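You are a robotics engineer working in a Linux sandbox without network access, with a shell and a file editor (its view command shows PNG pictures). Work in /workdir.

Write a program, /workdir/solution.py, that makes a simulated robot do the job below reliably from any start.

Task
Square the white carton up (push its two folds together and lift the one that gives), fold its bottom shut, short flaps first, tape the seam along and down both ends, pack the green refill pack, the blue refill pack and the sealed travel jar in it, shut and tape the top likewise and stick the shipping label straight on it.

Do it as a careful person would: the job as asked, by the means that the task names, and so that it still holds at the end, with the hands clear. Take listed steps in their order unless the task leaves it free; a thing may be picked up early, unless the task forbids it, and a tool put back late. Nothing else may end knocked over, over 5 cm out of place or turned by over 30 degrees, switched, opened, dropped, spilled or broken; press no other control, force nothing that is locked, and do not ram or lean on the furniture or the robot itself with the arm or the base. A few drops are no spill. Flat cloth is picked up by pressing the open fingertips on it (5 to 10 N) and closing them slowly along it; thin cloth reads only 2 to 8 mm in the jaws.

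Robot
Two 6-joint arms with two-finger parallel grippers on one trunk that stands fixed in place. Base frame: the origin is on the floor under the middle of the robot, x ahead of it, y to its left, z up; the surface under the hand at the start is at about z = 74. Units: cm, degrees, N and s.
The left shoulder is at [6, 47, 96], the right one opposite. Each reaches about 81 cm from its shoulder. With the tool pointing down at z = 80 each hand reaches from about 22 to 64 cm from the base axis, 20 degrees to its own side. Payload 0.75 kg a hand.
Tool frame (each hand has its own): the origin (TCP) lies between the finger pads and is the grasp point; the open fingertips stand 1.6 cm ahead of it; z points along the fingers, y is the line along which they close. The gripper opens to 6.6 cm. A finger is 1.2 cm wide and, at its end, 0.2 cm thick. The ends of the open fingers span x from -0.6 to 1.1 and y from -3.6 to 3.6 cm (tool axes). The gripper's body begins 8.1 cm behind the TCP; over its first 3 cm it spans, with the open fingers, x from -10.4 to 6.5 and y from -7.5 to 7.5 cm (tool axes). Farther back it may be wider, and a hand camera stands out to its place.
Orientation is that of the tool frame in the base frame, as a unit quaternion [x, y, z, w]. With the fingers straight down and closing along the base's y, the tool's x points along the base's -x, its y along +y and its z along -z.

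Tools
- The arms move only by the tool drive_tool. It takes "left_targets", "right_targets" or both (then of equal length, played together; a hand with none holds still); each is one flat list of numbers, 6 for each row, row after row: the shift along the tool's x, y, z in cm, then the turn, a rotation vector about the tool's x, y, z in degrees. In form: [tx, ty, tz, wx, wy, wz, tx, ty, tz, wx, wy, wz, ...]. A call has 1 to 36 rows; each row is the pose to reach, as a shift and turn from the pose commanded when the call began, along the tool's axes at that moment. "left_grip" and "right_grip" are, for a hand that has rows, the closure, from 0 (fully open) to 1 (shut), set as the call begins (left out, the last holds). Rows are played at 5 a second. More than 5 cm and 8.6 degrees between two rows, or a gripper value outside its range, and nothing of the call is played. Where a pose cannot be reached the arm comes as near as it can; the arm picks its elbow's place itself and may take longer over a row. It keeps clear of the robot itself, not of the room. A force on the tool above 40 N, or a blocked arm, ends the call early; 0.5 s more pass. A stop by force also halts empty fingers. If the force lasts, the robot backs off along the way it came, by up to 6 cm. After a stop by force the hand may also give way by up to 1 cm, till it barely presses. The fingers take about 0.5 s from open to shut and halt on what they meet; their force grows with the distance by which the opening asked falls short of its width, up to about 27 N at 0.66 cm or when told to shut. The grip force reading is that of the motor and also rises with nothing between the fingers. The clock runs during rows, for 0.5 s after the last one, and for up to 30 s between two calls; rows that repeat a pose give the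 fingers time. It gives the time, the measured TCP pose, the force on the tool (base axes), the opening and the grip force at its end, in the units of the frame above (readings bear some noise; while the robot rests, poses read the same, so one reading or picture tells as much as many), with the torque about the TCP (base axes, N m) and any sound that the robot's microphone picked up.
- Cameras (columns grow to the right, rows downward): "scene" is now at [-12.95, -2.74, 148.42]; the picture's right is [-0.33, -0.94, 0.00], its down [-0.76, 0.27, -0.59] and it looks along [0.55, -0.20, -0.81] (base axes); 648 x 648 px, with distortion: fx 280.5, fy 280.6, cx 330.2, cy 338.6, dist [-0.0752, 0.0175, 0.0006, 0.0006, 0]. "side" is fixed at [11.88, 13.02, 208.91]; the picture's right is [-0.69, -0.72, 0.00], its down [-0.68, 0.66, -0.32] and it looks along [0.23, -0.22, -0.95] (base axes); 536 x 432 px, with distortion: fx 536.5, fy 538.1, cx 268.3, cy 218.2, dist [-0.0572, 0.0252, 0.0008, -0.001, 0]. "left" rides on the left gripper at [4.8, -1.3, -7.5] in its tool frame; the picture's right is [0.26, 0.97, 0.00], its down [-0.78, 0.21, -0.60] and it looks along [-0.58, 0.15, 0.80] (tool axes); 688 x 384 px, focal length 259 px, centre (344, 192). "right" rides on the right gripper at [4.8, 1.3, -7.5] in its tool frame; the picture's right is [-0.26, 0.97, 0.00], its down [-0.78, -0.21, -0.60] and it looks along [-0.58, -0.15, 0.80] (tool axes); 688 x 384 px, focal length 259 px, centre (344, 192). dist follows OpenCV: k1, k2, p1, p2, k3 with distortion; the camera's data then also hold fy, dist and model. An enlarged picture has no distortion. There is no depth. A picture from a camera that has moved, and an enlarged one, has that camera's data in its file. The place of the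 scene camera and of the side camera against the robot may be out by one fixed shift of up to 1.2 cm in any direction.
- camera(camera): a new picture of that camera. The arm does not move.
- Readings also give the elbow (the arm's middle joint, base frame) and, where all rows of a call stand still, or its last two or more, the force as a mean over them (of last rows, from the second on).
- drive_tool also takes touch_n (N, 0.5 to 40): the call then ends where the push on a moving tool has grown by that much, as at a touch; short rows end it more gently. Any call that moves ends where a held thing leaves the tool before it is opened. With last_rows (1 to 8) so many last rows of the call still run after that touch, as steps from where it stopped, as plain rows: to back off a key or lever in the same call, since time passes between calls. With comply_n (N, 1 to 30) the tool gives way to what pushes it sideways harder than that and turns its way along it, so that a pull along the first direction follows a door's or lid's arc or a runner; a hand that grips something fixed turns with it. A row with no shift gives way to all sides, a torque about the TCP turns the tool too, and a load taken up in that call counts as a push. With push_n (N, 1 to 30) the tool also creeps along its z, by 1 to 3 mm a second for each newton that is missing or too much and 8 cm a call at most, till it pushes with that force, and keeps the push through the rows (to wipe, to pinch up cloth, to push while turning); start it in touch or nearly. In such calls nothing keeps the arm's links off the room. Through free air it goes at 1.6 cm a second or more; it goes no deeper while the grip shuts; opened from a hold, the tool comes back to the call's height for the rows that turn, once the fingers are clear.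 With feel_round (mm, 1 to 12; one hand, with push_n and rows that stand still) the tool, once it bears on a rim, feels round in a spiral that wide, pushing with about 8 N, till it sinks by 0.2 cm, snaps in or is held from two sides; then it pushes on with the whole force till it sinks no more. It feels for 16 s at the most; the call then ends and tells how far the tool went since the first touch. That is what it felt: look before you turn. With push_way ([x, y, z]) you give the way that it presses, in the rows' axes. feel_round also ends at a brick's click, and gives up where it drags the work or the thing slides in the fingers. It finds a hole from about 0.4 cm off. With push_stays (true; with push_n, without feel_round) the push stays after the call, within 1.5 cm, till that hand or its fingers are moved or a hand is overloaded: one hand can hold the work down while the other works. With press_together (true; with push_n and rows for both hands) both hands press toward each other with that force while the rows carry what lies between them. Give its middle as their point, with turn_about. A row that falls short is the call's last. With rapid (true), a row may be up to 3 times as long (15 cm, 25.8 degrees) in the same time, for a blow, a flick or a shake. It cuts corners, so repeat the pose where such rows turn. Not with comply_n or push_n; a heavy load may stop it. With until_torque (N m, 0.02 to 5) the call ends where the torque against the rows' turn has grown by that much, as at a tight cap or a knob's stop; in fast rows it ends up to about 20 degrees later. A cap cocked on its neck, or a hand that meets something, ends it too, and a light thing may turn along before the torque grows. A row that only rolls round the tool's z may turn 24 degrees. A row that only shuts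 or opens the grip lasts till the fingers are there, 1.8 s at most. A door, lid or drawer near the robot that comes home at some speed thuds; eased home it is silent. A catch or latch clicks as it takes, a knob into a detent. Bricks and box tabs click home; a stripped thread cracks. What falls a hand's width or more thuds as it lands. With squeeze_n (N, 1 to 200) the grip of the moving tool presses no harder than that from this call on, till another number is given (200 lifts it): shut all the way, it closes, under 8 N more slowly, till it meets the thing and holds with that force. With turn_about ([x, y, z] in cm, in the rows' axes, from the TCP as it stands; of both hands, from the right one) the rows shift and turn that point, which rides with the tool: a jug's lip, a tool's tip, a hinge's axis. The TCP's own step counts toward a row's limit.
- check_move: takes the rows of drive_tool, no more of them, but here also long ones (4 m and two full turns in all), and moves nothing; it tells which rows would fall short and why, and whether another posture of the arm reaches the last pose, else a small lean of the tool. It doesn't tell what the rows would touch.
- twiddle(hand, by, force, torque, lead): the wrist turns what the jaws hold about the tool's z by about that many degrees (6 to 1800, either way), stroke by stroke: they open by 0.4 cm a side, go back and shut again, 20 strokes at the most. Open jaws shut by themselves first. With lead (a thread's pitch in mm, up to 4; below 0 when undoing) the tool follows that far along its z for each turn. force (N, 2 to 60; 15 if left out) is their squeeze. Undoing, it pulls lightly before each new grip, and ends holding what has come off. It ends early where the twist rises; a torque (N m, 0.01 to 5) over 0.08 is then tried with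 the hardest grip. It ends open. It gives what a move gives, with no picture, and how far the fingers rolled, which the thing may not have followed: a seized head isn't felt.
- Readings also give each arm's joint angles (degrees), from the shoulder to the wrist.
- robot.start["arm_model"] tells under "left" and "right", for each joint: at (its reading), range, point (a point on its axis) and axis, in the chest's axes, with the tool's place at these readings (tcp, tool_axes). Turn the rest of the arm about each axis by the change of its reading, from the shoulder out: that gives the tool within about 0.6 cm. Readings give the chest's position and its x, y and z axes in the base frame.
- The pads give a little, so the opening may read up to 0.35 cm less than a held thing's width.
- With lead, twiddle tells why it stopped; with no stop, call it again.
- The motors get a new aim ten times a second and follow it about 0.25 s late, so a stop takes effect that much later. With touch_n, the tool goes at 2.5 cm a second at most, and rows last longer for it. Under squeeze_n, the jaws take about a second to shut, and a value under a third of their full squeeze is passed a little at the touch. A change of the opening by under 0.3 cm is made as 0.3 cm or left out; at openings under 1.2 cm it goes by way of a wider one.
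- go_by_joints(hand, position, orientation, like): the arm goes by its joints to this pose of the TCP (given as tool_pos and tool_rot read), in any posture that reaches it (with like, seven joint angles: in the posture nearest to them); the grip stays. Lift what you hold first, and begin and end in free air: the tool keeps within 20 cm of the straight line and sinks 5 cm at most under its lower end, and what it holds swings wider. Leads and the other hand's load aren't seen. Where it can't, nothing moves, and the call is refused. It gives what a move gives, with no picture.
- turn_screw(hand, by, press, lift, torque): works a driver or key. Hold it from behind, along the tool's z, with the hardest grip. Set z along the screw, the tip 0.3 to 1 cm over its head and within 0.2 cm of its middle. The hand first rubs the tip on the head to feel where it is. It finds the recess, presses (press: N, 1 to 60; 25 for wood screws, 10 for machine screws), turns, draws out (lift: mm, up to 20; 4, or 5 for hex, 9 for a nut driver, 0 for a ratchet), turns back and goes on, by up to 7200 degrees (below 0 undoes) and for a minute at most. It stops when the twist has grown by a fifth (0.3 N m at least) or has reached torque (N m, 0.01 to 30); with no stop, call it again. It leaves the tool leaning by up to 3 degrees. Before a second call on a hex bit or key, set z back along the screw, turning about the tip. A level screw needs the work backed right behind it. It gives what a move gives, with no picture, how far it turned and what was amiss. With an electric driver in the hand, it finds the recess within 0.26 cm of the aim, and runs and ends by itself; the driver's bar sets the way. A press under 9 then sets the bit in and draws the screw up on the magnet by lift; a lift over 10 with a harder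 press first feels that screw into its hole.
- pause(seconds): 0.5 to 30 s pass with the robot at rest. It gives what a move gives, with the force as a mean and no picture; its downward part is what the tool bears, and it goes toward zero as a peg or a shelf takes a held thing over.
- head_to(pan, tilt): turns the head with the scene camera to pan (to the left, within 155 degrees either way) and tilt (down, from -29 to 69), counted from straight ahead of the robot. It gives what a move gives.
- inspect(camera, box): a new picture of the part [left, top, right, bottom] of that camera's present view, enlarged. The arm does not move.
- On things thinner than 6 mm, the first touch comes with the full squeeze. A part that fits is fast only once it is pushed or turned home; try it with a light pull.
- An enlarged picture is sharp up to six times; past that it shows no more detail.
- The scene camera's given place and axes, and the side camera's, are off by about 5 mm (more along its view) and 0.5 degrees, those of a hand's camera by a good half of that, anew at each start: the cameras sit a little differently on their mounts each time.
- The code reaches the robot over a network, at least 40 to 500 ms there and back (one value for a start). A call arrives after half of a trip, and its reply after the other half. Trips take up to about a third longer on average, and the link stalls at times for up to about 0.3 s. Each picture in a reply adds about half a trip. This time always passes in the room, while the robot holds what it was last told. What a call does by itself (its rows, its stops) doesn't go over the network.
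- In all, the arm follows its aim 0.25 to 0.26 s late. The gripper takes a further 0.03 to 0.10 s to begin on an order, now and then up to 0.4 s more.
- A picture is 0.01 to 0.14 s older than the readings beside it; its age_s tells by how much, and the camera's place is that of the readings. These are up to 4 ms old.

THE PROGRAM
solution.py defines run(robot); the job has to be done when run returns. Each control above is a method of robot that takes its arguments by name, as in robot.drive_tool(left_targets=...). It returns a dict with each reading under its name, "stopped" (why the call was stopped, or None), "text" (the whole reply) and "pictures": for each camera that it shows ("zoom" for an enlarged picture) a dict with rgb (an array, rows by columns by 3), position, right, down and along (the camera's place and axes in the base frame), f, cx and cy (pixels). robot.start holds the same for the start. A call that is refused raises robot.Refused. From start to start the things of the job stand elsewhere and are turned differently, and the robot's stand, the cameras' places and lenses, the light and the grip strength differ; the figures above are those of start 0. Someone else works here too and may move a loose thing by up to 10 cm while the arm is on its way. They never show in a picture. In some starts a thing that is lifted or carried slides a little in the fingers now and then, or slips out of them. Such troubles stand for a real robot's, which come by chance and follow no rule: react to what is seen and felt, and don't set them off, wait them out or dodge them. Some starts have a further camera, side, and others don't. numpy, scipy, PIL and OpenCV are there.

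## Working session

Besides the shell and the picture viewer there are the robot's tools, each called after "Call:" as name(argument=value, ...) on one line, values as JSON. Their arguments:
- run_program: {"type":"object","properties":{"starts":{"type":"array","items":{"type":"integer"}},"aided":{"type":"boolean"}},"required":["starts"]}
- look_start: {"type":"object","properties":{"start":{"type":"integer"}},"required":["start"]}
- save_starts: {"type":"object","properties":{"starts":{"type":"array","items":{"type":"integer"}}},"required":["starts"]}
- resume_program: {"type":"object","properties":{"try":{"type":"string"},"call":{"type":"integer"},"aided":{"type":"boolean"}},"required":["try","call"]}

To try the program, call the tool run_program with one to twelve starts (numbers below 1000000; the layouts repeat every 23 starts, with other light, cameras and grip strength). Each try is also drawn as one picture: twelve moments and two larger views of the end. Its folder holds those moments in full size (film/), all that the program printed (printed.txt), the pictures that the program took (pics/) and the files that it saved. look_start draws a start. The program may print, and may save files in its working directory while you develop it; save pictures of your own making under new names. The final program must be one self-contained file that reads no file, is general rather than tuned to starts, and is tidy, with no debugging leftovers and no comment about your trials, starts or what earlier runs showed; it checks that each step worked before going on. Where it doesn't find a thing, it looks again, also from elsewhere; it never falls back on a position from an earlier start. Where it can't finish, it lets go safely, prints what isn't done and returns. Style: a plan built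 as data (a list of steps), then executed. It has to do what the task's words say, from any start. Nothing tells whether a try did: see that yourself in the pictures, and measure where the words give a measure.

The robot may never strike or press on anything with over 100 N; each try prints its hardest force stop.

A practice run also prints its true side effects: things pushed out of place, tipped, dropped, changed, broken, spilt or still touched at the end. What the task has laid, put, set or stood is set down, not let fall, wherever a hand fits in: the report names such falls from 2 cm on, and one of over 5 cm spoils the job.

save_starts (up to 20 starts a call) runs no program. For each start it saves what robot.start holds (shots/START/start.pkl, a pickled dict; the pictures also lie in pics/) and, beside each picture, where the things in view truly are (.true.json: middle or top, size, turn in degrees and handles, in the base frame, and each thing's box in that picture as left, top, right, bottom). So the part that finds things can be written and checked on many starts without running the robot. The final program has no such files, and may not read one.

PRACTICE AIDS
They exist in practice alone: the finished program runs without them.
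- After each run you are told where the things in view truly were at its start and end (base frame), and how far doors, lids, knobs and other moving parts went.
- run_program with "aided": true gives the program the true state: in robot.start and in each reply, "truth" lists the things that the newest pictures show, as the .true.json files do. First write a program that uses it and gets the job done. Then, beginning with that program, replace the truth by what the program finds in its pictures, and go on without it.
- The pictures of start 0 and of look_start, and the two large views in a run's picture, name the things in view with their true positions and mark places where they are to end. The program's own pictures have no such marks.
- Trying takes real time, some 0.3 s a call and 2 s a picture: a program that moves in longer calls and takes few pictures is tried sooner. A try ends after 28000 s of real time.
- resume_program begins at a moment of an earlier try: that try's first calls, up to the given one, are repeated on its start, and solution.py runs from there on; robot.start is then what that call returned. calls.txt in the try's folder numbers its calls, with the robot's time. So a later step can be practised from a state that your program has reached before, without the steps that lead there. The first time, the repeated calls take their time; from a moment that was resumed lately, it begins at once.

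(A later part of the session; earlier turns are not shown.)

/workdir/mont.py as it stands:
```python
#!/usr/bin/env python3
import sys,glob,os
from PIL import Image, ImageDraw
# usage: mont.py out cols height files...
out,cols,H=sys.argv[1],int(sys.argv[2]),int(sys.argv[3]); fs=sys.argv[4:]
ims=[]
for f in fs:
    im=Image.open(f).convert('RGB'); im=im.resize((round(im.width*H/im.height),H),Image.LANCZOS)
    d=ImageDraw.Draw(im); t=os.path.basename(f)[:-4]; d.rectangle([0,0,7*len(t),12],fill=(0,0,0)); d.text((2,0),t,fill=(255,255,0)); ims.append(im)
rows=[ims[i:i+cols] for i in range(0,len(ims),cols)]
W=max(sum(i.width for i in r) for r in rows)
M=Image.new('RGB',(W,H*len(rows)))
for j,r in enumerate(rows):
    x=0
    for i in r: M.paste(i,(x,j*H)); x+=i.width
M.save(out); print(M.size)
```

```bash
cd /workdir; sed -n 280,297p src/f_job.py; cat dev/aid.py; cat dev/dry.py; cat tmp/t5.py; cat res.sh
```

```text
        """Open the flat carton, and bend its walls so far past the square that they spring back to it."""
        for height in (0.8, 0.95, 0.65, 0.8, 1.05, 0.7, 0.8, 0.9):
            if self.shear < 15:
                self.drag_flat()
                self.open_folds(height)
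            if self.shear >= 15:
                self.bend_over()
            if self.shear > 76:
                return
        raise Trouble('the carton does not stay square')

    def stand_up(self):
        """Take the upper bottom flap and stand the carton on its top flaps."""
        driver, arm = self.driver, self.right
        self.see_lying()
        middle = self.flat @ shift(SIDE * cos(self.shear), 0, SIDE + CARD / 2)
        lips, hanging = (shift(SIDE * cos(self.shear), 0, -SIDE - CARD / 2) @ way[:, None] for way in (LIPS, HANGING_LIPS))
        upright = shift(-WALL * Z) @ spin(X, -90)
import pickle,base64,time,json,io,zlib
from PIL import Image
np.set_printoptions(precision=1,suppress=True,linewidth=170)
tell=print
def print(*a):
    if not globals().get('QUIET'): tell(*a)
    with open('log.txt','a') as f: tell(*a,file=f)
class Count:
    def __init__(s,r,n=0): s._r=r; s.n=n; s.start=r.start; s.Refused=r.Refused; s.T={}; s.time=r.start['time']; s.note(r.start)
    def note(s,r):
        s.time=r.get('time',s.time); s.fresh=r.get('truth') or []; s.seen=s.time if s.fresh and r.get('pictures') else None
        for t in s.fresh: s.T[t['name'].replace('white carton ','')]=dict(t,time=s.time)
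    def __getattr__(s,k):
        f=getattr(s._r,k)
        def g(**kw):
            s.n+=1; r=f(**kw); s.note(r)
            ex=[l for l in r.get('text','').split('\n') if 'heard' in l or 'reach' in l]
            if (r.get('stopped') and 'as was asked' not in r['stopped']) or ex: print('   [%d %s]'%(s.n,k),(r.get('stopped') or '').replace('the force on the tool passed its limit','F').replace('stopped in ','')[:70],[e[:110] for e in ex])
            if 0: print('   push',[(h[0],r[h+'_contact_force']) for h in('left','right') if h+'_targets' in kw],[l[:200] for l in r['text'].split('\n') if 'push' in l])
            return r
        return g
def P(T): return '(%.1f %.1f %.1f y%.0f)'%(*spot(T),heading(T))
def rep(j,tag,*arms):
    for a in arms or j.driver.arms: print('  ',tag,a.name[0],'tip',carry(a.pose,TIP),'err',spot(a.pose)-spot(a.aim),'F',a.force,'w',a.gap,'ease %.1f'%a.ease(a.pose))
def truth(j):
    r=j.driver.robot; T={}; j.packs={}
    for c in('scene','side')[:1 if globals().get('QUIET') else 2]:
        try:
            if not globals().get('QUIET') or r.seen!=r.time: r.camera(camera=c)
        except Exception: continue
        for t in r.fresh:
            T[t['name'].replace('white carton ','')]=t
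            if t['name']=='refill pack': j.packs[tuple(t['centre'])]=t
    return T
def snap(j,name,point=None,half=22):
    if point is None: point=spot(j.top) if hasattr(j,'top') else carry(j.flat,(6,0,5))
    v=j.eye.look(point,half); j.k=getattr(j,'k',0)+1; n='v%03d_%s'%(j.k,name); Image.fromarray(np.asarray(v.picture['rgb'])).save(n+'.png')
    meta=dict(pic={k:x for k,x in v.picture.items() if k!='rgb'},fix=j.eye.fix,truth=j.driver.robot.fresh,arms=[(a.name,a.pose,a.gap,a.load) for a in j.driver.arms],state={k:x for k,x in j.__dict__.items() if k in('flat','top','shear','gun','goods','edge','hold')},blocks=j.driver.blocks)
    pickle.dump(meta,open(n+'.pkl','wb')); return v
def angles(T): return ' '.join('%s=%d'%(''.join(x[0] for x in n.split()),t['now']) for n,t in sorted(T.items()) if 'now' in t)
def tube(T):
    """centre, u along front wall, v toward top flaps, shear"""
    g=lambda n:np.array(T[n]['centre']) if n in T else None
    w=[n for n in('left wall','right wall','back wall') if n in T]
    th=T[w[0]]['now'] if w[0]!='back wall' else 180-T[w[0]]['now']; v=-unit(T[w[0]]['axis'])
    n=[n for n in T if n.endswith('flap') and n.startswith(('front','back'))][0]
    u=unit(T[n]['axis'])*(1 if n.startswith('front')==('top' in n) else -1); e=u*cos(th)+np.cross(u,v)*sin(th)
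    M=[c+d for c,d in((g('white carton'),e*7.5+np.cross(u,v)*.175),(g('back wall'),-e*7.5-np.cross(u,v)*.175)) if c is not None]
    if not M: M=[c+d for c,d in((g('left wall'),u*END),(g('right wall'),-u*END)) if c is not None]
    return np.mean(M,0),u,v,th
def true_gun(j,T):
    t=T['blue tape gun']; H=np.array(t['handles'][0]); d=unit(np.array(t['centre'])-H)
    y0=j.right.pose[:3,1] if len(j.right.load) or t['tilt']>3 else np.cross(Z,d); y0=unit(y0-d*(d@y0)); best=None
    for y1 in(y0,-y0):
      for ph in np.arange(-15,15.1,0.25):
        y=spin(d,ph)[:3,:3]@y1; a=d*cos(10.5)-y*sin(10.5); bb=y*cos(10.5)+d*sin(10.5); n=np.cross(a,bb)
        e=wrap(atan(a[1],a[0])-t['yaw'])**2*(a[0]**2+a[1]**2)+(np.degrees(np.arccos(np.clip(n[2],-1,1)))-t['tilt'])**2+0.003*ph*ph+(50 if bb[1]<0 else 0)
        if best is None or e<best[0]: best=(e,a,bb,n)
    e,a,bb,n=best; return frame(H+a*23.15-bb*3.8,n,bb)
def tcar(j):
    T=truth(j)
    try:
        M,u,v,th=tube(T); return M,u,v,th,T
    except Exception: return None,None,None,None,T
LOG=[]
_play=Driver.play
def play(d,paths,*a,**k):
    r=_play(d,paths,*a,**k)
    for arm in paths:
        if not arm.adrift: LOG.append((arm.name,arm.sent,arm.read,arm.force,np.array(d.reply[arm.name+'_ft_torque']),len(arm.load)))
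    if getattr(d,'loud',0): print('     [%d]'%d.robot.n,*['%s tip %s err %s F %s w %.1f'%(a.name[0],carry(inverse(d.ref())@a.pose,TIP),(spot(a.pose)-spot(a.aim))@d.ref()[:3,:3],a.force@d.ref()[:3,:3],a.gap) for a in paths],'' if r else 'STOP')
    return r
Driver.play=play
def loud(j,on=1): j.driver.loud=on; Driver.ref=lambda d:j.top if hasattr(j,'top') else j.flat
class Aided(Job):
    def see_item_from(j,arm,name):
        old=j.goods[name]; r=Job.see_item_from(j,arm,name); print('   v%d hand'%j.keep('hand'),name,P(old),'->',P(j.goods[name]),'q %.2f'%j.quality); return r
    def features(j,*a,**k):
        f=Job.features(j,*a,**k); j.lastview=f.view; j.lastf=f; return f
    def keep(j,name,T=None):
        v=j.lastview; j.k=getattr(j,'k',0)+1; n='v%03d_%s'%(j.k,name); Image.fromarray(np.asarray(v.picture['rgb'])).save(n+'.png')
        meta=dict(pic={k:x for k,x in v.picture.items() if k!='rgb'},fix=j.eye.fix,truth=T,arms=[(a.name,a.pose,a.gap,a.load) for a in j.driver.arms],state={k:x for k,x in j.__dict__.items() if isinstance(x,(np.ndarray,float,int,dict))},blocks=j.driver.blocks)
        pickle.dump(meta,open(n+'.pkl','wb')); return j.k
    def see_all(j):
        Job.see_all(j); print('edge %.1f %.1f'%(j.edge,j.side_edge),'gun',P(j.gun),'label',P(j.label),[P(g) for g in j.goods.values()])
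    def see_item(j,name,*a):
        old=j.goods[name]; m=Job.see_item(j,name,*a)
        if m and not a: print('   moved',name,P(old),P(j.goods[name]))
        return m
    def see_lying(j,*a,**kw):
        try: return Job.see_lying(j,*a,**kw)
        finally:
            M,u,v,th,T=tcar(j); k=j.keep('lying',T); s=''
            if M is not None: C=M-u*7.5*cos(th); s='true (%.1f %.1f y%.0f) z %.1f sh %.0f'%(C[0],C[1],atan(u[1],u[0]),M[2],th)
            print('   v%d lying'%k,P(j.flat),'sh %.0f q %.2f'%(j.shear,j.quality),s)
    def see_standing(j,*a,**kw):
        try: return Job.see_standing(j,*a,**kw)
        finally:
            M,u,v,th,T=tcar(j); k=j.keep('top',T); s=''
            if M is not None:
                up=v*np.sign(v[2]); u=u*np.sign(u@j.top[:3,0]); O=M+up*WALL; e='bottom' if v[2]<0 else 'top'
                s='true (%.1f %.1f y%.0f) z %.1f tilt %.0f sh %.0f '%(O[0],O[1],atan(u[1],u[0]),O[2],np.degrees(np.arccos(min(1,up[2]))),th)+angles({n:t for n,t in T.items() if e in n})
            print('   v%d top'%k,P(j.top),'sh %.0f'%j.shear,j.flaps.round(),'q %.2f'%j.quality,s)
def gunrep(j,T,G=None):
    if 'blue tape gun' not in T: return None,'gun unseen'
    G=true_gun(j,T); h=inverse(G)@j.right.pose; g=inverse(j.top)@G
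    return G,'grip %s pitch %.0f off %.1f %.1f | roller %s lean %.0f tilt %.1f yaw %.1f'%(spot(h),atan(h[2,2],h[0,2]),np.degrees(np.arcsin(h[0,1])),np.degrees(np.arcsin(h[2,1])),spot(g),atan(-g[0,0],-g[2,0]),np.degrees(np.arcsin(g[2,2])),np.degrees(np.arcsin(g[0,2])))
def shot(j,name,half=22):
    T=truth(j); G,s=gunrep(j,T); j.lastview=j.eye.look(carry(G,(-4,0,0)) if G is not None else spot(j.top),half); j.truegun=G if G is not None else np.eye(4); print('   v%d'%j.keep(name,T),name,s+boxrep(j,T))
Aided.shot=shot
def _sgf(j,arm):
    old=j.gun; r=Job.see_gun_from(j,arm); k=j.keep('hand'); T=truth(j); print('   v%d hand gun'%k,P(old),'->',P(j.gun),'q %.2f'%j.quality,'true',P(true_gun(j,T)) if 'blue tape gun' in T else ''); return r
Aided.see_gun_from=_sgf
def _shg(j,*a):
    try: Job.see_held_gun(j,*a)
    finally:
        T=truth(j); G,s=gunrep(j,T); j.truegun=G if G is not None else np.eye(4); g=j.right.pose@j.hold; h=inverse(j.hold)
        print('   v%d held'%j.keep('held',T),'q %.2f'%j.quality,'err',(spot(g)-spot(j.truegun))@j.top[:3,:3],s)
Aided.see_held_gun=_shg
def boxrep(j,T):
    try: M,u,v,th=tube(T)
    except Exception: return ''
    up=v*np.sign(v[2]); u=u*np.sign(u@j.top[:3,0]); O=carry(inverse(j.top),M+up*WALL); e='bottom' if v[2]<0 else 'top'
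    return ' || box %s y%.0f t%.0f '%(O,wrap(atan(u[1],u[0])-heading(j.top)),np.degrees(np.arccos(min(1,up[2]))))+angles({n:t for n,t in T.items() if e in n and n[0] in 'fb'})
def say(j,k):
    T=truth(j); print(np.round(k,1) if not isinstance(k,str) else k,'fk',spot(inverse(j.top)@j.right.pose@j.hold),gunrep(j,T)[1][5:].replace(' tilt',' t').replace(' yaw',' y')+boxrep(j,T),j.driver.reply['right_ft_torque'][0])
Aided.say=say
def items(j,T=None):
    T=truth(j); out=[]
    for t in list(j.packs.values())+[T[n] for n in T if 'jar' in n]:
        c=carry(inverse(j.top),t['centre'])
        if abs(c[0])<16 and abs(c[1])<12: out.append('%s y%.0f t%.0f'%(c,wrap(t['yaw']-heading(j.top),180),t.get('tilt',0)))
    return ' | '.join(sorted(set(out)))+boxrep(j,T)
def _lo(j,place):
    n=j.driver.robot.n; g=Job.lower(j,place); print('   lowered in',j.driver.robot.n-n,'calls, off',spot(j.left.pose-g)@j.top[:3,:3],'aside',spot(inverse(j.top)@g-place),'F',j.left.force); return g
Aided.lower=_lo
def _sp(j,name,place):
    r=Job.see_packed(j,name,place); print('   v%d'%j.keep('peek'),name,'q %.2f'%j.quality,r is not None and P(r),'inside',j.see_inside(name),'true',items(j)); return r
Aided.see_packed=_sp
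def _st(j,*a):
    try: return Job.see_taped(j,*a)
    finally:
        T=truth(j); f=j.lastf; print('   v%d taped'%j.keep('taped',T),P(j.top),'q %.2f'%f.quality(posed(j.top,TAPED_MODEL)),j.tape_end(f,j.top,SEAM_TAPE)[0],boxrep(j,T))
Aided.see_taped=_st
def _ss(j):
    r=Job.see_seam(j); T=truth(j); print('   v%d seam'%j.keep('seam',T),P(j.top),'q %.2f laid %.1f'%(j.quality,r),boxrep(j,T)); return r
Aided.see_seam=_ss
def _sw(j,arm):
    r=Job.see_wall_tape(j,arm); print('   v%d wall'%j.keep('wall'),arm.name,r); return r
Aided.see_wall_tape=_sw
def _sc(j,a):
    r=Job.see_carried(j,a); M,u,v,th,T=tcar(j); print('   v%d carried'%j.keep('carried',T),'q %.2f'%j.quality,spot(inverse(a)@r),turn_of(inverse(a)@r),'true',None if M is None else (carry(inverse(a),M+3*v*np.sign(v[2])),v@a[:3,:3]*57)); return r
Aided.see_carried=_sc
def labrep(j,T):
    t=T.get('shipping label')
    if not t: return 'label unseen'
    try:
        M,u,v,th=tube(T); up=v*np.sign(v[2]); u=u*np.sign(u@j.top[:3,0]); top=frame(M+up*WALL,up,np.cross(up,u))
    except Exception: top=j.top
    return 'true %s yaw %.1f tilt %s z %s'%(carry(inverse(top),t['centre']),wrap(t['yaw']+90-heading(top),180),t['tilt'],t['foot_top_z'])
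def _shl(j,l):
    r=Job.see_held_label(j,l); T=truth(j); print('   v%d held label'%j.keep('label',T),'q %.2f'%j.quality,P(inverse(l)@r),labrep(j,T)); return r
Aided.see_held_label=_shl
def say_label(j,s):
    T=truth(j); print('   v%d stuck'%j.keep('stuck',T),P(inverse(j.top)@s),'q %.2f'%j.lastf.quality(posed(s,STUCK_LABEL_MODEL)),labrep(j,T))
def _pl(j):
    try: Job.press_label(j)
    finally:
        if hasattr(j,'stuck'): say_label(j,j.stuck)
Aided.press_label=_pl
def note_(j,tag):
    M,u,v,th,T=tcar(j); print('    ',tag,M,th,*[(a.name[0],carry(inverse(j.flat)@a.pose,TIP),a.force) for a in j.driver.arms])
Aided.note_=note_
def mark(j,i):
    r=j.driver.robot; keep=j.calibration.sightings,j.eye.whole; j.driver.robot=j.eye.robot=None; j.calibration.sightings=[]
    w=j.eye.whole=View(dict(j.eye.whole.picture,rgb=np.zeros((648,648,3),np.uint8)),j.eye.fix); reply=j.driver.reply; j.driver.reply={k:x for k,x in reply.items() if k not in('pictures','truth')}
    own=lambda o:{k:x for k,x in o.__dict__.items() if k not in('driver','eye','calibration','left','right','arms','whole','robot','sightings','touches','troubles') and not isinstance(x,(View,Arm,Features))}
    st=dict(n=r.n,i=i,job=own(j),driver=own(j.driver),left=own(j.left),right=own(j.right),eye=own(j.eye),pic={k:x for k,x in w.picture.items() if k!='rgb'})
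    pickle.dump(st,open('mark_%s.pkl'%i,'wb')); j.driver.robot=j.eye.robot=r; j.calibration.sightings,j.eye.whole=keep; j.driver.reply=reply
def begin(robot,cls):
    if 'RESUME' not in globals(): return cls(Count(robot)),0
    st=pickle.loads(base64.b64decode(RESUME)); r=Count(robot,st['n']); j=cls.__new__(cls); j.__dict__.update(st['job'])
    d=j.driver=Driver.__new__(Driver); d.__dict__.update(st['driver']); d.robot=r; d.left,d.right=d.arms=j.left,j.right=Arm('left'),Arm('right'); j.left.__dict__.update(st['left']); j.right.__dict__.update(st['right'])
    e=j.eye=Eye.__new__(Eye); e.__dict__.update(st['eye']); e.robot=r; e.whole=View(dict(st['pic'],rgb=np.zeros((648,648,3),np.uint8)),e.fix); j.calibration=Calibration(d,e)
    d.blocks={n:b if isinstance(b,list) else [b] for n,b in d.blocks.items()}
    if 'gun' in d.blocks: j.set_gun(j.gun)
    j.troubles=Trouble,robot.Refused,ValueError; j.__dict__.setdefault('gun_home',j.gun); j.__dict__.setdefault('stands',hasattr(j,'top'))
    if 'sag' not in st['left']: j.left.sag=j.right.sag=vec(0,.55,.35,0,0,0)
    return j,st['i']
def run_plan(j,i0):
    import traceback
    plan=[]; n=0; skip=[i0]
    def wrapped(i,name):
        def act(j,*args):
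            if i<skip[0]: return
            skip[0]=0; t0=time.process_time(); loud(j,name in globals().get('LOUD',()))
            try: getattr(j,name)(*args)
            except Exception as e:
                m=('TROUBLE',i+1,name,args,repr(e)[:150],[(f.name,f.lineno) for f in traceback.extract_tb(e.__traceback__)[1:]][-3:],'call',j.driver.robot.n); print(*m)
                if globals().get('QUIET'): tell(*m)
                rep(j,'at'); snap(j,'trouble',point=None if hasattr(j,'flat') else vec(40,0,74),half=35); raise
            mark(j,i+1); print('#%d %s done: call %d t=%.0f cpu %.0f margin %.1f rss %d'%(i+1,name,j.driver.robot.n,j.driver.robot.time,time.process_time()-t0,getattr(j,'margin',0),__import__('resource').getrusage(0).ru_maxrss//1024))
        return act
    for title,actions in PLAN:
        new=[(wrapped(n+k,a[0].__name__),*a[1:]) for k,a in enumerate(actions) if n+k<globals().get('UPTO',99)]; n+=len(actions)
        if new: plan.append((title,new))
    execute(j,plan); tell('end',j.driver.robot.n,open('log.txt').read().split('\n')[-2][:100])
def _wd(j,arm):
    try: Job.withdraw(j,arm); print('   withdrawn',arm.name)
    except Exception as e:
        import traceback; print('   WITHDRAW',arm.name,repr(e)[:100],[(f.name,f.lineno) for f in traceback.extract_tb(e.__traceback__)[1:]][-3:]); raise
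Aided.withdraw=_wd
def run(robot):
    j,i0=begin(robot,Aided); loud(j,0)
    if 'STEPS' not in globals(): return run_plan(j,globals().get('FROM',i0))
    for i,(name,*args) in list(enumerate(STEPS))[i0:]:
        t0=time.process_time(); loud(j,name in globals().get('LOUD',()))
        try: (getattr(j,name) if hasattr(j,name) else lambda *a:globals()[name](j,*a))(*args)
        except Exception as e:
            import traceback; m=('TROUBLE',i,name,args,repr(e),[(f.name,f.lineno) for f in traceback.extract_tb(e.__traceback__)[1:]][-4:],'call',j.driver.robot.n); print(*m)
            if globals().get('QUIET'): tell(*m)
            rep(j,'at'); snap(j,'trouble',point=None if hasattr(j,'flat') else vec(40,0,74),half=35); return
        mark(j,i+1); print('#%d %s done: call %d t=%.0f cpu %.0f margin %.1f rss %d'%(i+1,name,j.driver.robot.n,j.driver.robot.time,time.process_time()-t0,getattr(j,'margin',0),__import__('resource').getrusage(0).ru_maxrss//1024))
import glob,pickle,sys,time,traceback
src=''.join(open(f).read() for f in sorted(glob.glob('/workdir/src/[a-f]*.py'))); exec(compile(src,'/workdir/tmp/all.py','exec')); open('/workdir/tmp/all.py','w').write(src)
exec(open('/workdir/dev/draw.py').read())
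np.set_printoptions(precision=1,suppress=True,linewidth=170)
def P(T): return '(%.1f %.1f %.1f y%.0f)'%(*spot(T),heading(T))
class Stub:
    def __init__(s,poses):
        s.p=dict(poses); s.w={'left':6.6,'right':6.6}; s.t=0; s.hold={'left':0,'right':0}; s.start=s.reply(); s.n=0
    def reply(s):
        r=dict(stopped=None,text='heard: rip',time=s.t)
        for h,p in s.p.items():
            r[h+'_tool_pos']=spot(p); r[h+'_tool_rot']=Rotation.from_matrix(p[:3,:3]).as_quat(); r[h+'_width']=s.w[h]; r[h+'_contact_force']=[0,0,0]; r[h+'_joint angles']=[0]*7
        return r
    def drive_tool(s,**k):
        s.n+=1
        for h in s.p:
            if h+'_targets' in k:
                rows=np.reshape(k[h+'_targets'],(-1,6)); T=[np.eye(4)]+[screw(r[:3],r[3:]) for r in rows]
                assert len(rows)<=36
                assert max(strides(a,b,5,8.6) for a,b in zip(T,T[1:]))<=1,'row too long'
                s.p[h]=s.p[h]@T[-1]; n=len(rows)
            if h+'_grip' in k: s.w[h]=max(6.6*(1-k[h+'_grip']),s.hold[h])
        s.t+=n*.2+.7; return s.reply()
    def go_by_joints(s,**k): return s.reply()
    def pause(s,**k): return s.reply()
def load(run,mark,cls):
    st=pickle.load(open(glob.glob('/workdir/runs/%s*/mark_%s.pkl'%(run,mark))[0],'rb')); j=cls.__new__(cls); j.__dict__.update(st['job'])
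    d=j.driver=Driver.__new__(Driver); d.__dict__.update(st['driver']); d.left,d.right=d.arms=j.left,j.right=Arm('left'),Arm('right'); j.left.__dict__.update(st['left']); j.right.__dict__.update(st['right'])
    d.blocks={n:b if isinstance(b,list) else [b] for n,b in d.blocks.items()}
    if 'gun' in d.blocks: j.set_gun(j.gun)
    d.robot=Stub({a.name:a.sent for a in d.arms}); d.note(d.robot.start)
    e=j.eye=Eye.__new__(Eye); e.__dict__.update(st['eye']); e.whole=View(dict(st['pic'],rgb=np.zeros((648,648,3),np.uint8)),e.fix)
    return j
class Dry(Job):
    def see_item(j,*a): return False
    def see_item_from(j,*a): return True
    def see_gun(j,*a): j.set_gun(j.gun)
    def see_gun_from(j,*a): return True
    def release_gun(j,p): j.driver.robot.hold['right']=0; Job.release_gun(j,p)
    def shot(j,*a): pass
    def say(j,*a): pass
    def see_packed(j,name,end): return level(7*end,1.5,-9,90)
    def see_held_gun(j,*a): pass
    def grip_gun(j):
        j.driver.robot.hold['right']=2.2; Job.grip_gun(j)
    def see_lying(j,spread=None,give=0):
        j.set_lying(j.flat,j.shear); return False
    def see_standing(j,*a,**k): j.quality=1; j.set_standing(j.top); return False
    def see_taped(j,*a,**k): j.flaps=np.full(4,90.); j.set_standing(j.top); return False
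    def see_label(j): return False
    def see_carried(j,a): j.quality=1; return a
    def see_seam(j): return spot(inverse(j.top)@j.right.pose@j.hold)[0]+(9 if not len(j.right.load) else 0) if len(j.right.load) else 12
    def see_wall_tape(j,a): return 5
    def see_held_label(j,l): j.quality=1; return l
    def features(j,*a,**k): return None
    def locate(j,f,m,p,s): return p,0
    def find(j,n,m,p,*a): return p
    def say_label(j,*a): pass
    def note_(j,*a): pass
    def open_folds(j,h):
        Job.open_folds(j,h); j.shear=max(j.shear,25); j.set_lying(j.flat,j.shear)
    def see_roller(j):
        r=Job.see_roller(j); return r
    def take(j,arm,name,grasp):
        j.driver.robot.hold[arm.name]=2*GOODS[name][1]-.15
        try: return Job.take(j,arm,name,grasp)
        finally: j.driver.robot.hold[arm.name]=0
    def stand_up(j):
        j.driver.robot.hold['right']=.3; Job.stand_up(j); j.driver.robot.hold['right']=0
sys.path.insert(0,'/workdir/dev'); import lay
GUNS={0:(67.5,-66.2,-11),1:(60.8,-60.1,10),2:(55.8,-60.4,10),3:(57.8,-54.2,18),4:(64.1,-62.5,-4),5:(60,-58.5,-5),6:(70.4,-69,-5),7:(58.3,-59.2,7),8:(64.4,-56.5,20),9:(60.2,-62.7,23),10:(50.3,-54.7,20),11:(67.8,-63.1,-8),12:(55.6,-54.9,11),13:(65.7,-64.2,12),14:(56.3,-51.7,24),15:(59.8,-64.9,1),16:(62.5,-48.6,25),17:(66.9,-61.8,9),18:(51.6,-41.9,25),21:(72,-65.6,24),22:(64.4,-53.2,6)}
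EDGES=[25.5,25.4,22,22,22,22,24.7,22,21.5,22,22,25.4,22,29.8,21.5,22,25.3,29.8,22.6,22,22.6,29.8,25.4]
def fresh(s,cls):
    T=lay.truth(s); st=pickle.load(open('/workdir/shots/%d/start.pkl'%s,'rb')); j=cls.__new__(cls)
    d=j.driver=Driver(Stub({'left':frame((22,52,108),-Z,Y),'right':frame((22,-70,108),-Z,Y)})); j.left,j.right=d.arms; j.goods={}; j.stands=False; j.shear=2; j.flaps=np.zeros(4)
    for a in d.arms: a.adrift=False
    e=j.eye=Eye.__new__(Eye); e.fix=np.zeros(6); e.whole=View(st['pictures']['scene'],e.fix); e.look=lambda *a:e.whole; j.edge=EDGES[s]; j.side_edge=[43,42,46,43,47,43,40,50,50,40,50,49,49,33,56,39,50,44,54,40,39,38,51][s]
    for n,t in zip(('green pack','blue pack'),[t for n,t in T.items() if n.startswith('refill')]): j.set_item(n,level(*t['centre'],t['yaw']))
    j.set_item('jar',level(*T['sealed travel jar']['centre'],0)); t=T['shipping label']; j.set_label(level(*t['centre'],wrap(t['yaw']+90,180)))
    if 'white carton' not in T: t=T['white carton back wall'] if 'white carton back wall' in T else None; y=T['white carton inside']['yaw']; T['white carton']=dict(centre=vec(*T['white carton inside']['top'])+5.5*vec(cos(y+90),sin(y+90),0),yaw=y)
    t=T['white carton']; j.set_lying(level(*t['centre'][:2],74,t['yaw']),2)
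    if 'blue tape gun' in T: t=T['blue tape gun']; j.gun=level(*t['handles'][0][:2],74+GUN_HEIGHT,t['yaw'])@shift(23.15,-3.8,0)
    else: j.gun=level(*GUNS[s][:2],76.9,GUNS[s][2])
    j.set_gun(j.gun); j.gun_home=j.gun
    far=carry(j.flat,[(-END,14,0),(26,14,0)]); d.blocks['leaflet']=[(shift(max(min(far[:,0].max()+1,62),j.edge+38),far[:,1].mean(),TABLE)@spin(Y,15)@shift(15,0,14),vec(15,26,14))]
    return j
def dryrun(starts,steps,cls=Dry):
    for s in starts:
        j=fresh(s,cls); out='%2d e%.0f'%(s,j.edge); t0=time.time()
        for name,*a in steps:
            j.margin=None
            try: getattr(j,name)(*a)
            except Trouble as e:
                tb=traceback.extract_tb(e.__traceback__); out+=' !!%s%s: %s %s'%(name,a,e,[f.lineno for f in tb[1:]]); pickle.dump({k:v for k,v in j.__dict__.items() if k not in('eye',)},open('/workdir/tmp/fail%d.pkl'%s,'wb')); break
            if j.margin is not None: out+=' %s m%.1f'%(name[:5],j.margin)
        print(out,'t%.0f cpu%.0f'%(j.driver.robot.t,time.time()-t0),flush=True)
_route=Driver.route
def route_(d,arm,goal,gap,upright,*a):
    d.last=(arm,goal,gap,upright); return _route(d,arm,goal,gap,upright,*a)
Driver.route=route_
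def fail(s):
    j=Dry.__new__(Dry); j.__dict__.update(pickle.load(open('/workdir/tmp/fail%d.pkl'%s,'rb'))); return j
exec(open('/workdir/tmp/t2.py').read())
import os
def names(d,skip): return ['plat','trunk','shR','shL']+[n for n,bs in d.blocks.items() if n not in skip for b in bs]+['table']
_st=Job.station
def station(j,places,merit,moves,wish,now=None,skip=()):
    r=_st(j,places,merit,moves,wish,now,skip); out=[]; d=j.driver
    m=merit(r[None])[0]
    if m<1: out.append('own %.1f'%m)
    for k,(arm,ways) in enumerate(moves):
        w=r@np.asarray(ways); ms=d.merit(arm,w,['carton',*skip]); b=w[np.argmax(ms)]
        if ms.max()<1:
            g=d.room(arm,b,['carton',*skip],OPEN,True).min(0); e=arm.ease(b)
            out.append('%d%s:'%(k,arm.name[0])+','.join(['%s%.1f'%(n[:5],x) for n,x in zip(names(d,['carton',*skip]),g) if x<1]+(['ease%.1f@%d r%.0f'%(e.min(),e.argmin(),norm(arm.wrist(b[e.argmin()])))] if e.min()<1 else [])))
    c=sys._getframe(1).f_code.co_name; c=sys._getframe(2).f_code.co_name if c=='standing_place' else c
    j.notes=getattr(j,'notes',{}); j.notes[c[:5]+("%d"%r[2,3])]="%s %s"%(P(r)," ".join(out)) if out or (c[:5]=="closi" and r[2,3]<90) else ""
    return r
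Dry.station=station
def _cg(j):
    Job.clear_gun(j); j.moved="gun%.0f"%(j.gun[1,3]-j.gun_home[1,3])
Dry.clear_gun=_cg
STEPS=[(a[0].__name__,*a[1:]) for t,acts in PLAN[1:] for a in acts]
for s in [s for s in eval(os.environ.get('S','range(23)'))][int(sys.argv[1])::2]:
    j=fresh(s,Dry); err=''; j.home=j.gun
    for name,*a in STEPS:
        try: getattr(j,name)(*a)
        except Trouble as e:
            err=' !!%s%s: %s %s'%(name,a,e,[f.lineno for f in traceback.extract_tb(e.__traceback__)[1:]]); pickle.dump({k:v for k,v in j.__dict__.items() if k not in('eye',)},open('/workdir/tmp/fail%d.pkl'%s,'wb')); break
    print("%2d e%.0f lab(%.0f %.0f)"%(s,j.edge,*spot(j.label)[:2]),getattr(j,"moved",""),'; '.join(k+' '+v for k,v in getattr(j,'notes',{}).items() if v),err,flush=True)
#!/bin/bash
# res.sh run mark [offset]: embed a saved state
python3 - "$1" "$2" "${3:-0}" <<'P'
import sys,base64,pickle,glob
f=glob.glob('/workdir/runs/%s*/mark_%s.pkl'%(sys.argv[1],sys.argv[2]))[0]; d=pickle.load(open(f,'rb')); d['n']+=int(sys.argv[3])
open('/workdir/solution.py','a').write('\nRESUME=%r\n'%base64.b64encode(pickle.dumps(d)).decode()); print(f.split('/')[-2],'call',d['n'])
P
```

```bash
cd /workdir; python3 tmp/sm.py 149_start1156 '#14 ' '#17 ' | cut -c1-230 | head -40; cat tmp/sm.py; ls runs/149_start1156 | grep -c png
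```

```text
#14 check_tape done: call 448 t=927 cpu 2 margin 0.9 rss 376 
v87 taped (30.8 -13.0 93.7 y-89) q 0.66 10.5 
v88 taped (30.8 -13.0 93.7 y-89) q 0.68 10.5 || box [-0.1 0.6 -0.2] y0 t2 bbf=90 fbf=90 
v89 carried q 0.50 [-0.8 0.6 0. ] [0.1 0. 1. ] true (array([-1.2, 0.5, 0.3]), array([ 0.7, -0.3, 57. ])) 
v90 top (35.8 5.3 86.3 y-109) sh 90 [ 2. -0. 1. -0.] q 0.46 
#15 turn_over done: call 465 t=976 cpu 5 margin 1.4 rss 376 
v91 top (35.9 5.4 86.3 y-110) sh 90 [ 2. -0. 1. -0.] q 0.39 true (35.9 5.7 y-110) z 86.2 tilt 0 sh 87 btf=1 ftf=0 ltf=1 rtf=0 
v92 top (35.9 5.4 86.3 y-110) sh 90 [ 2. -0. 1. -30.] q 0.09 true (24.8 -78.0 y-172) z 104.7 tilt 26 sh 88 btf=0 ftf=-30 ltf=-1 rtf=0 
TROUBLE 16 spread_flap () Trouble('the carton is not to be seen') [('spread_flap', 2084), ('see_standing', 2449), ('see_standing', 1145)] call 478 
at l tip [ 22.1 52. 106.7] err [0.4 0. 0.3] F [6.3 1.5 4.1] w 4.96 ease 7.0 
at r tip [ 21.7 -70.3 106.2] err [ 0.1 -0.3 -0.2] F [ 4.6 -6.9 1.2] w 0.0 ease 8.3 
Could not spread its far flap: the carton is not to be seen. 
withdrawn right 
withdrawn left 
v94 top (35.9 5.4 86.3 y-110) sh 90 [ 2. -0. 1. -30.] q 0.16 true (23.5 -76.7 y-178) z 105.3 tilt 27 sh 88 btf=0 ftf=-30 ltf=-1 rtf=0 
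v95 top (32.9 -1.4 86.3 y-88) sh 90 [ 2. -0. 1. -30.] q 0.42 true (33.3 -1.2 y-89) z 86.2 tilt 0 sh 88 btf=0 ftf=-24 ltf=-1 rtf=0 
v96 top (32.6 -1.6 86.3 y-87) sh 90 [ 2. -0. 1. -30.] q 0.46 true (33.3 -1.2 y-89) z 86.2 tilt 0 sh 88 btf=0 ftf=-24 ltf=-1 rtf=0 
v97 top (33.3 -1.4 86.3 y-88) sh 90 [ 2. -0. -3. -38.] q 0.44 
#16 spread_flap done: call 499 t=1067 cpu 5 margin 1.4 rss 376 
v98 hand green pack (32.7 27.8 76.0 y179) -> (32.6 27.6 76.0 y-180) q 0.96 
v99 top (33.1 -1.5 86.3 y-87) sh 90 [ 2. -0. -3. -38.] q 0.35 true (33.4 -1.2 y-89) z 86.2 tilt 0 sh 88 btf=0 ftf=-48 ltf=-1 rtf=0 
lowered in 3 calls, off [-0. -0.1 -0.1] aside [ 0. -0. -0.] F [-6.9 11.7 11.8] 
v100 green pack q 0.90 (-7.7 0.9 -9.6 y-95) inside True true [-7.7 1.4 -9.6] y85 t0 || box [-0.3 0.3 -0. ] y-2 t0 btf=0 ftf=-48 
#17 pack done: call 520 t=1105 cpu 4 margin 1.4 rss 376 
import sys,re
# sm.py dir from to : compact seam story
on=False
for l in open('runs/%s/log.txt'%sys.argv[1]):
    if l.startswith(sys.argv[2]): on=True
    if not on: continue
    m=re.search(r'(v\d+) held q (\S+) err (\[.*?\]).*pitch (\S+).*roller (\[.*\]) lean (\d+)',l)
    if m: print(m[1],'r',re.sub(' +',' ',m[5]),'p'+m[4],end='; ')
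    elif 'heard' in l: print(re.search(r'heard: ([a-z, ]*)',l)[1],end='; ')
    else: print('\n'+re.sub(' +',' ',l.strip())[:170],end=' ')
    if l.startswith(sys.argv[3]): break
print()
128
```

```bash
cd /workdir; ls runs/149_start1156/film runs/149_start1156/pics | head -30; ls runs/149_start1156/pics | wc -l; sed -n 466,480p runs/149_start1156/calls.txt | cut -c1-160; ls runs/149_start1156/v09[1-5]*png
```

```text
runs/149_start1156/film:
00_0s.png
01_39s.png
02_88s.png
03_149s.png
04_222s.png
05_316s.png
06_443s.png
07_615s.png
08_802s.png
09_992s.png
10_1161s.png
11_1315s.png

runs/149_start1156/pics:
000_left.json
000_left.png
000_right.json
000_right.png
000_scene.json
000_scene.png
000_side.json
000_side.png
002_scene.json
002_scene.png
008_zoom.json
008_zoom.png
011_zoom.json
011_zoom.png
014_zoom.json
402
466 980.6 s drive_tool
467 986.0 s drive_tool
468 986.1 s inspect
469 987.0 s inspect
470 990.6 s drive_tool
471 992.5 s drive_tool
472 998.3 s drive_tool
473 1000.5 s drive_tool
474 1003.3 s drive_tool
475 1009.0 s drive_tool
476 1012.4 s drive_tool
477 1012.5 s inspect
478 1013.9 s inspect
479 1016.3 s inspect
480 1018.3 s drive_tool
runs/149_start1156/v091_top.png
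runs/149_start1156/v092_top.png
runs/149_start1156/v093_trouble.png
runs/149_start1156/v094_top.png
runs/149_start1156/v095_top.png
```

```bash
cd /workdir; python3 mont.py tmp/m.png 3 480 runs/149_start1156/v091_top.png runs/149_start1156/film/09_992s.png runs/149_start1156/v094_top.png; sed -n 1,3p runs/149_start1156/calls.txt; grep -n "" runs/149_start1156/printed.txt | head
```

```text
(1728, 480)
1 1.2 s head_to
2 1.3 s camera
3 5.3 s drive_tool
1:TROUBLE 10 tape_left_wall () Trouble('the roller does not get onto the carton') [('tape_left_wall', 1918)] call 248
2:TROUBLE 16 spread_flap () Trouble('the carton is not to be seen') [('spread_flap', 2084), ('see_standing', 2449), ('see_standing', 1145)] call 478
3:TROUBLE 19 pack ('jar', 0) Trouble('the left arm cannot reach far enough') [('pack', 2141), ('travel', 428)] call 556
4:TROUBLE 19 pack ('jar', 0) Trouble('the left arm cannot reach far enough') [('pack', 2141), ('travel', 428)] call 583
5:TROUBLE 19 pack ('jar', 0) Trouble('the left arm cannot reach far enough') [('pack', 2141), ('travel', 428)] call 610
6:TROUBLE 19 pack ('jar', 0) Trouble('the left arm cannot reach far enough') [('pack', 2141), ('travel', 428)] call 636
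7:end 649 Not done: pack the travel jar; fold the short flaps of the top; shut and tape the top; stick the lab
```

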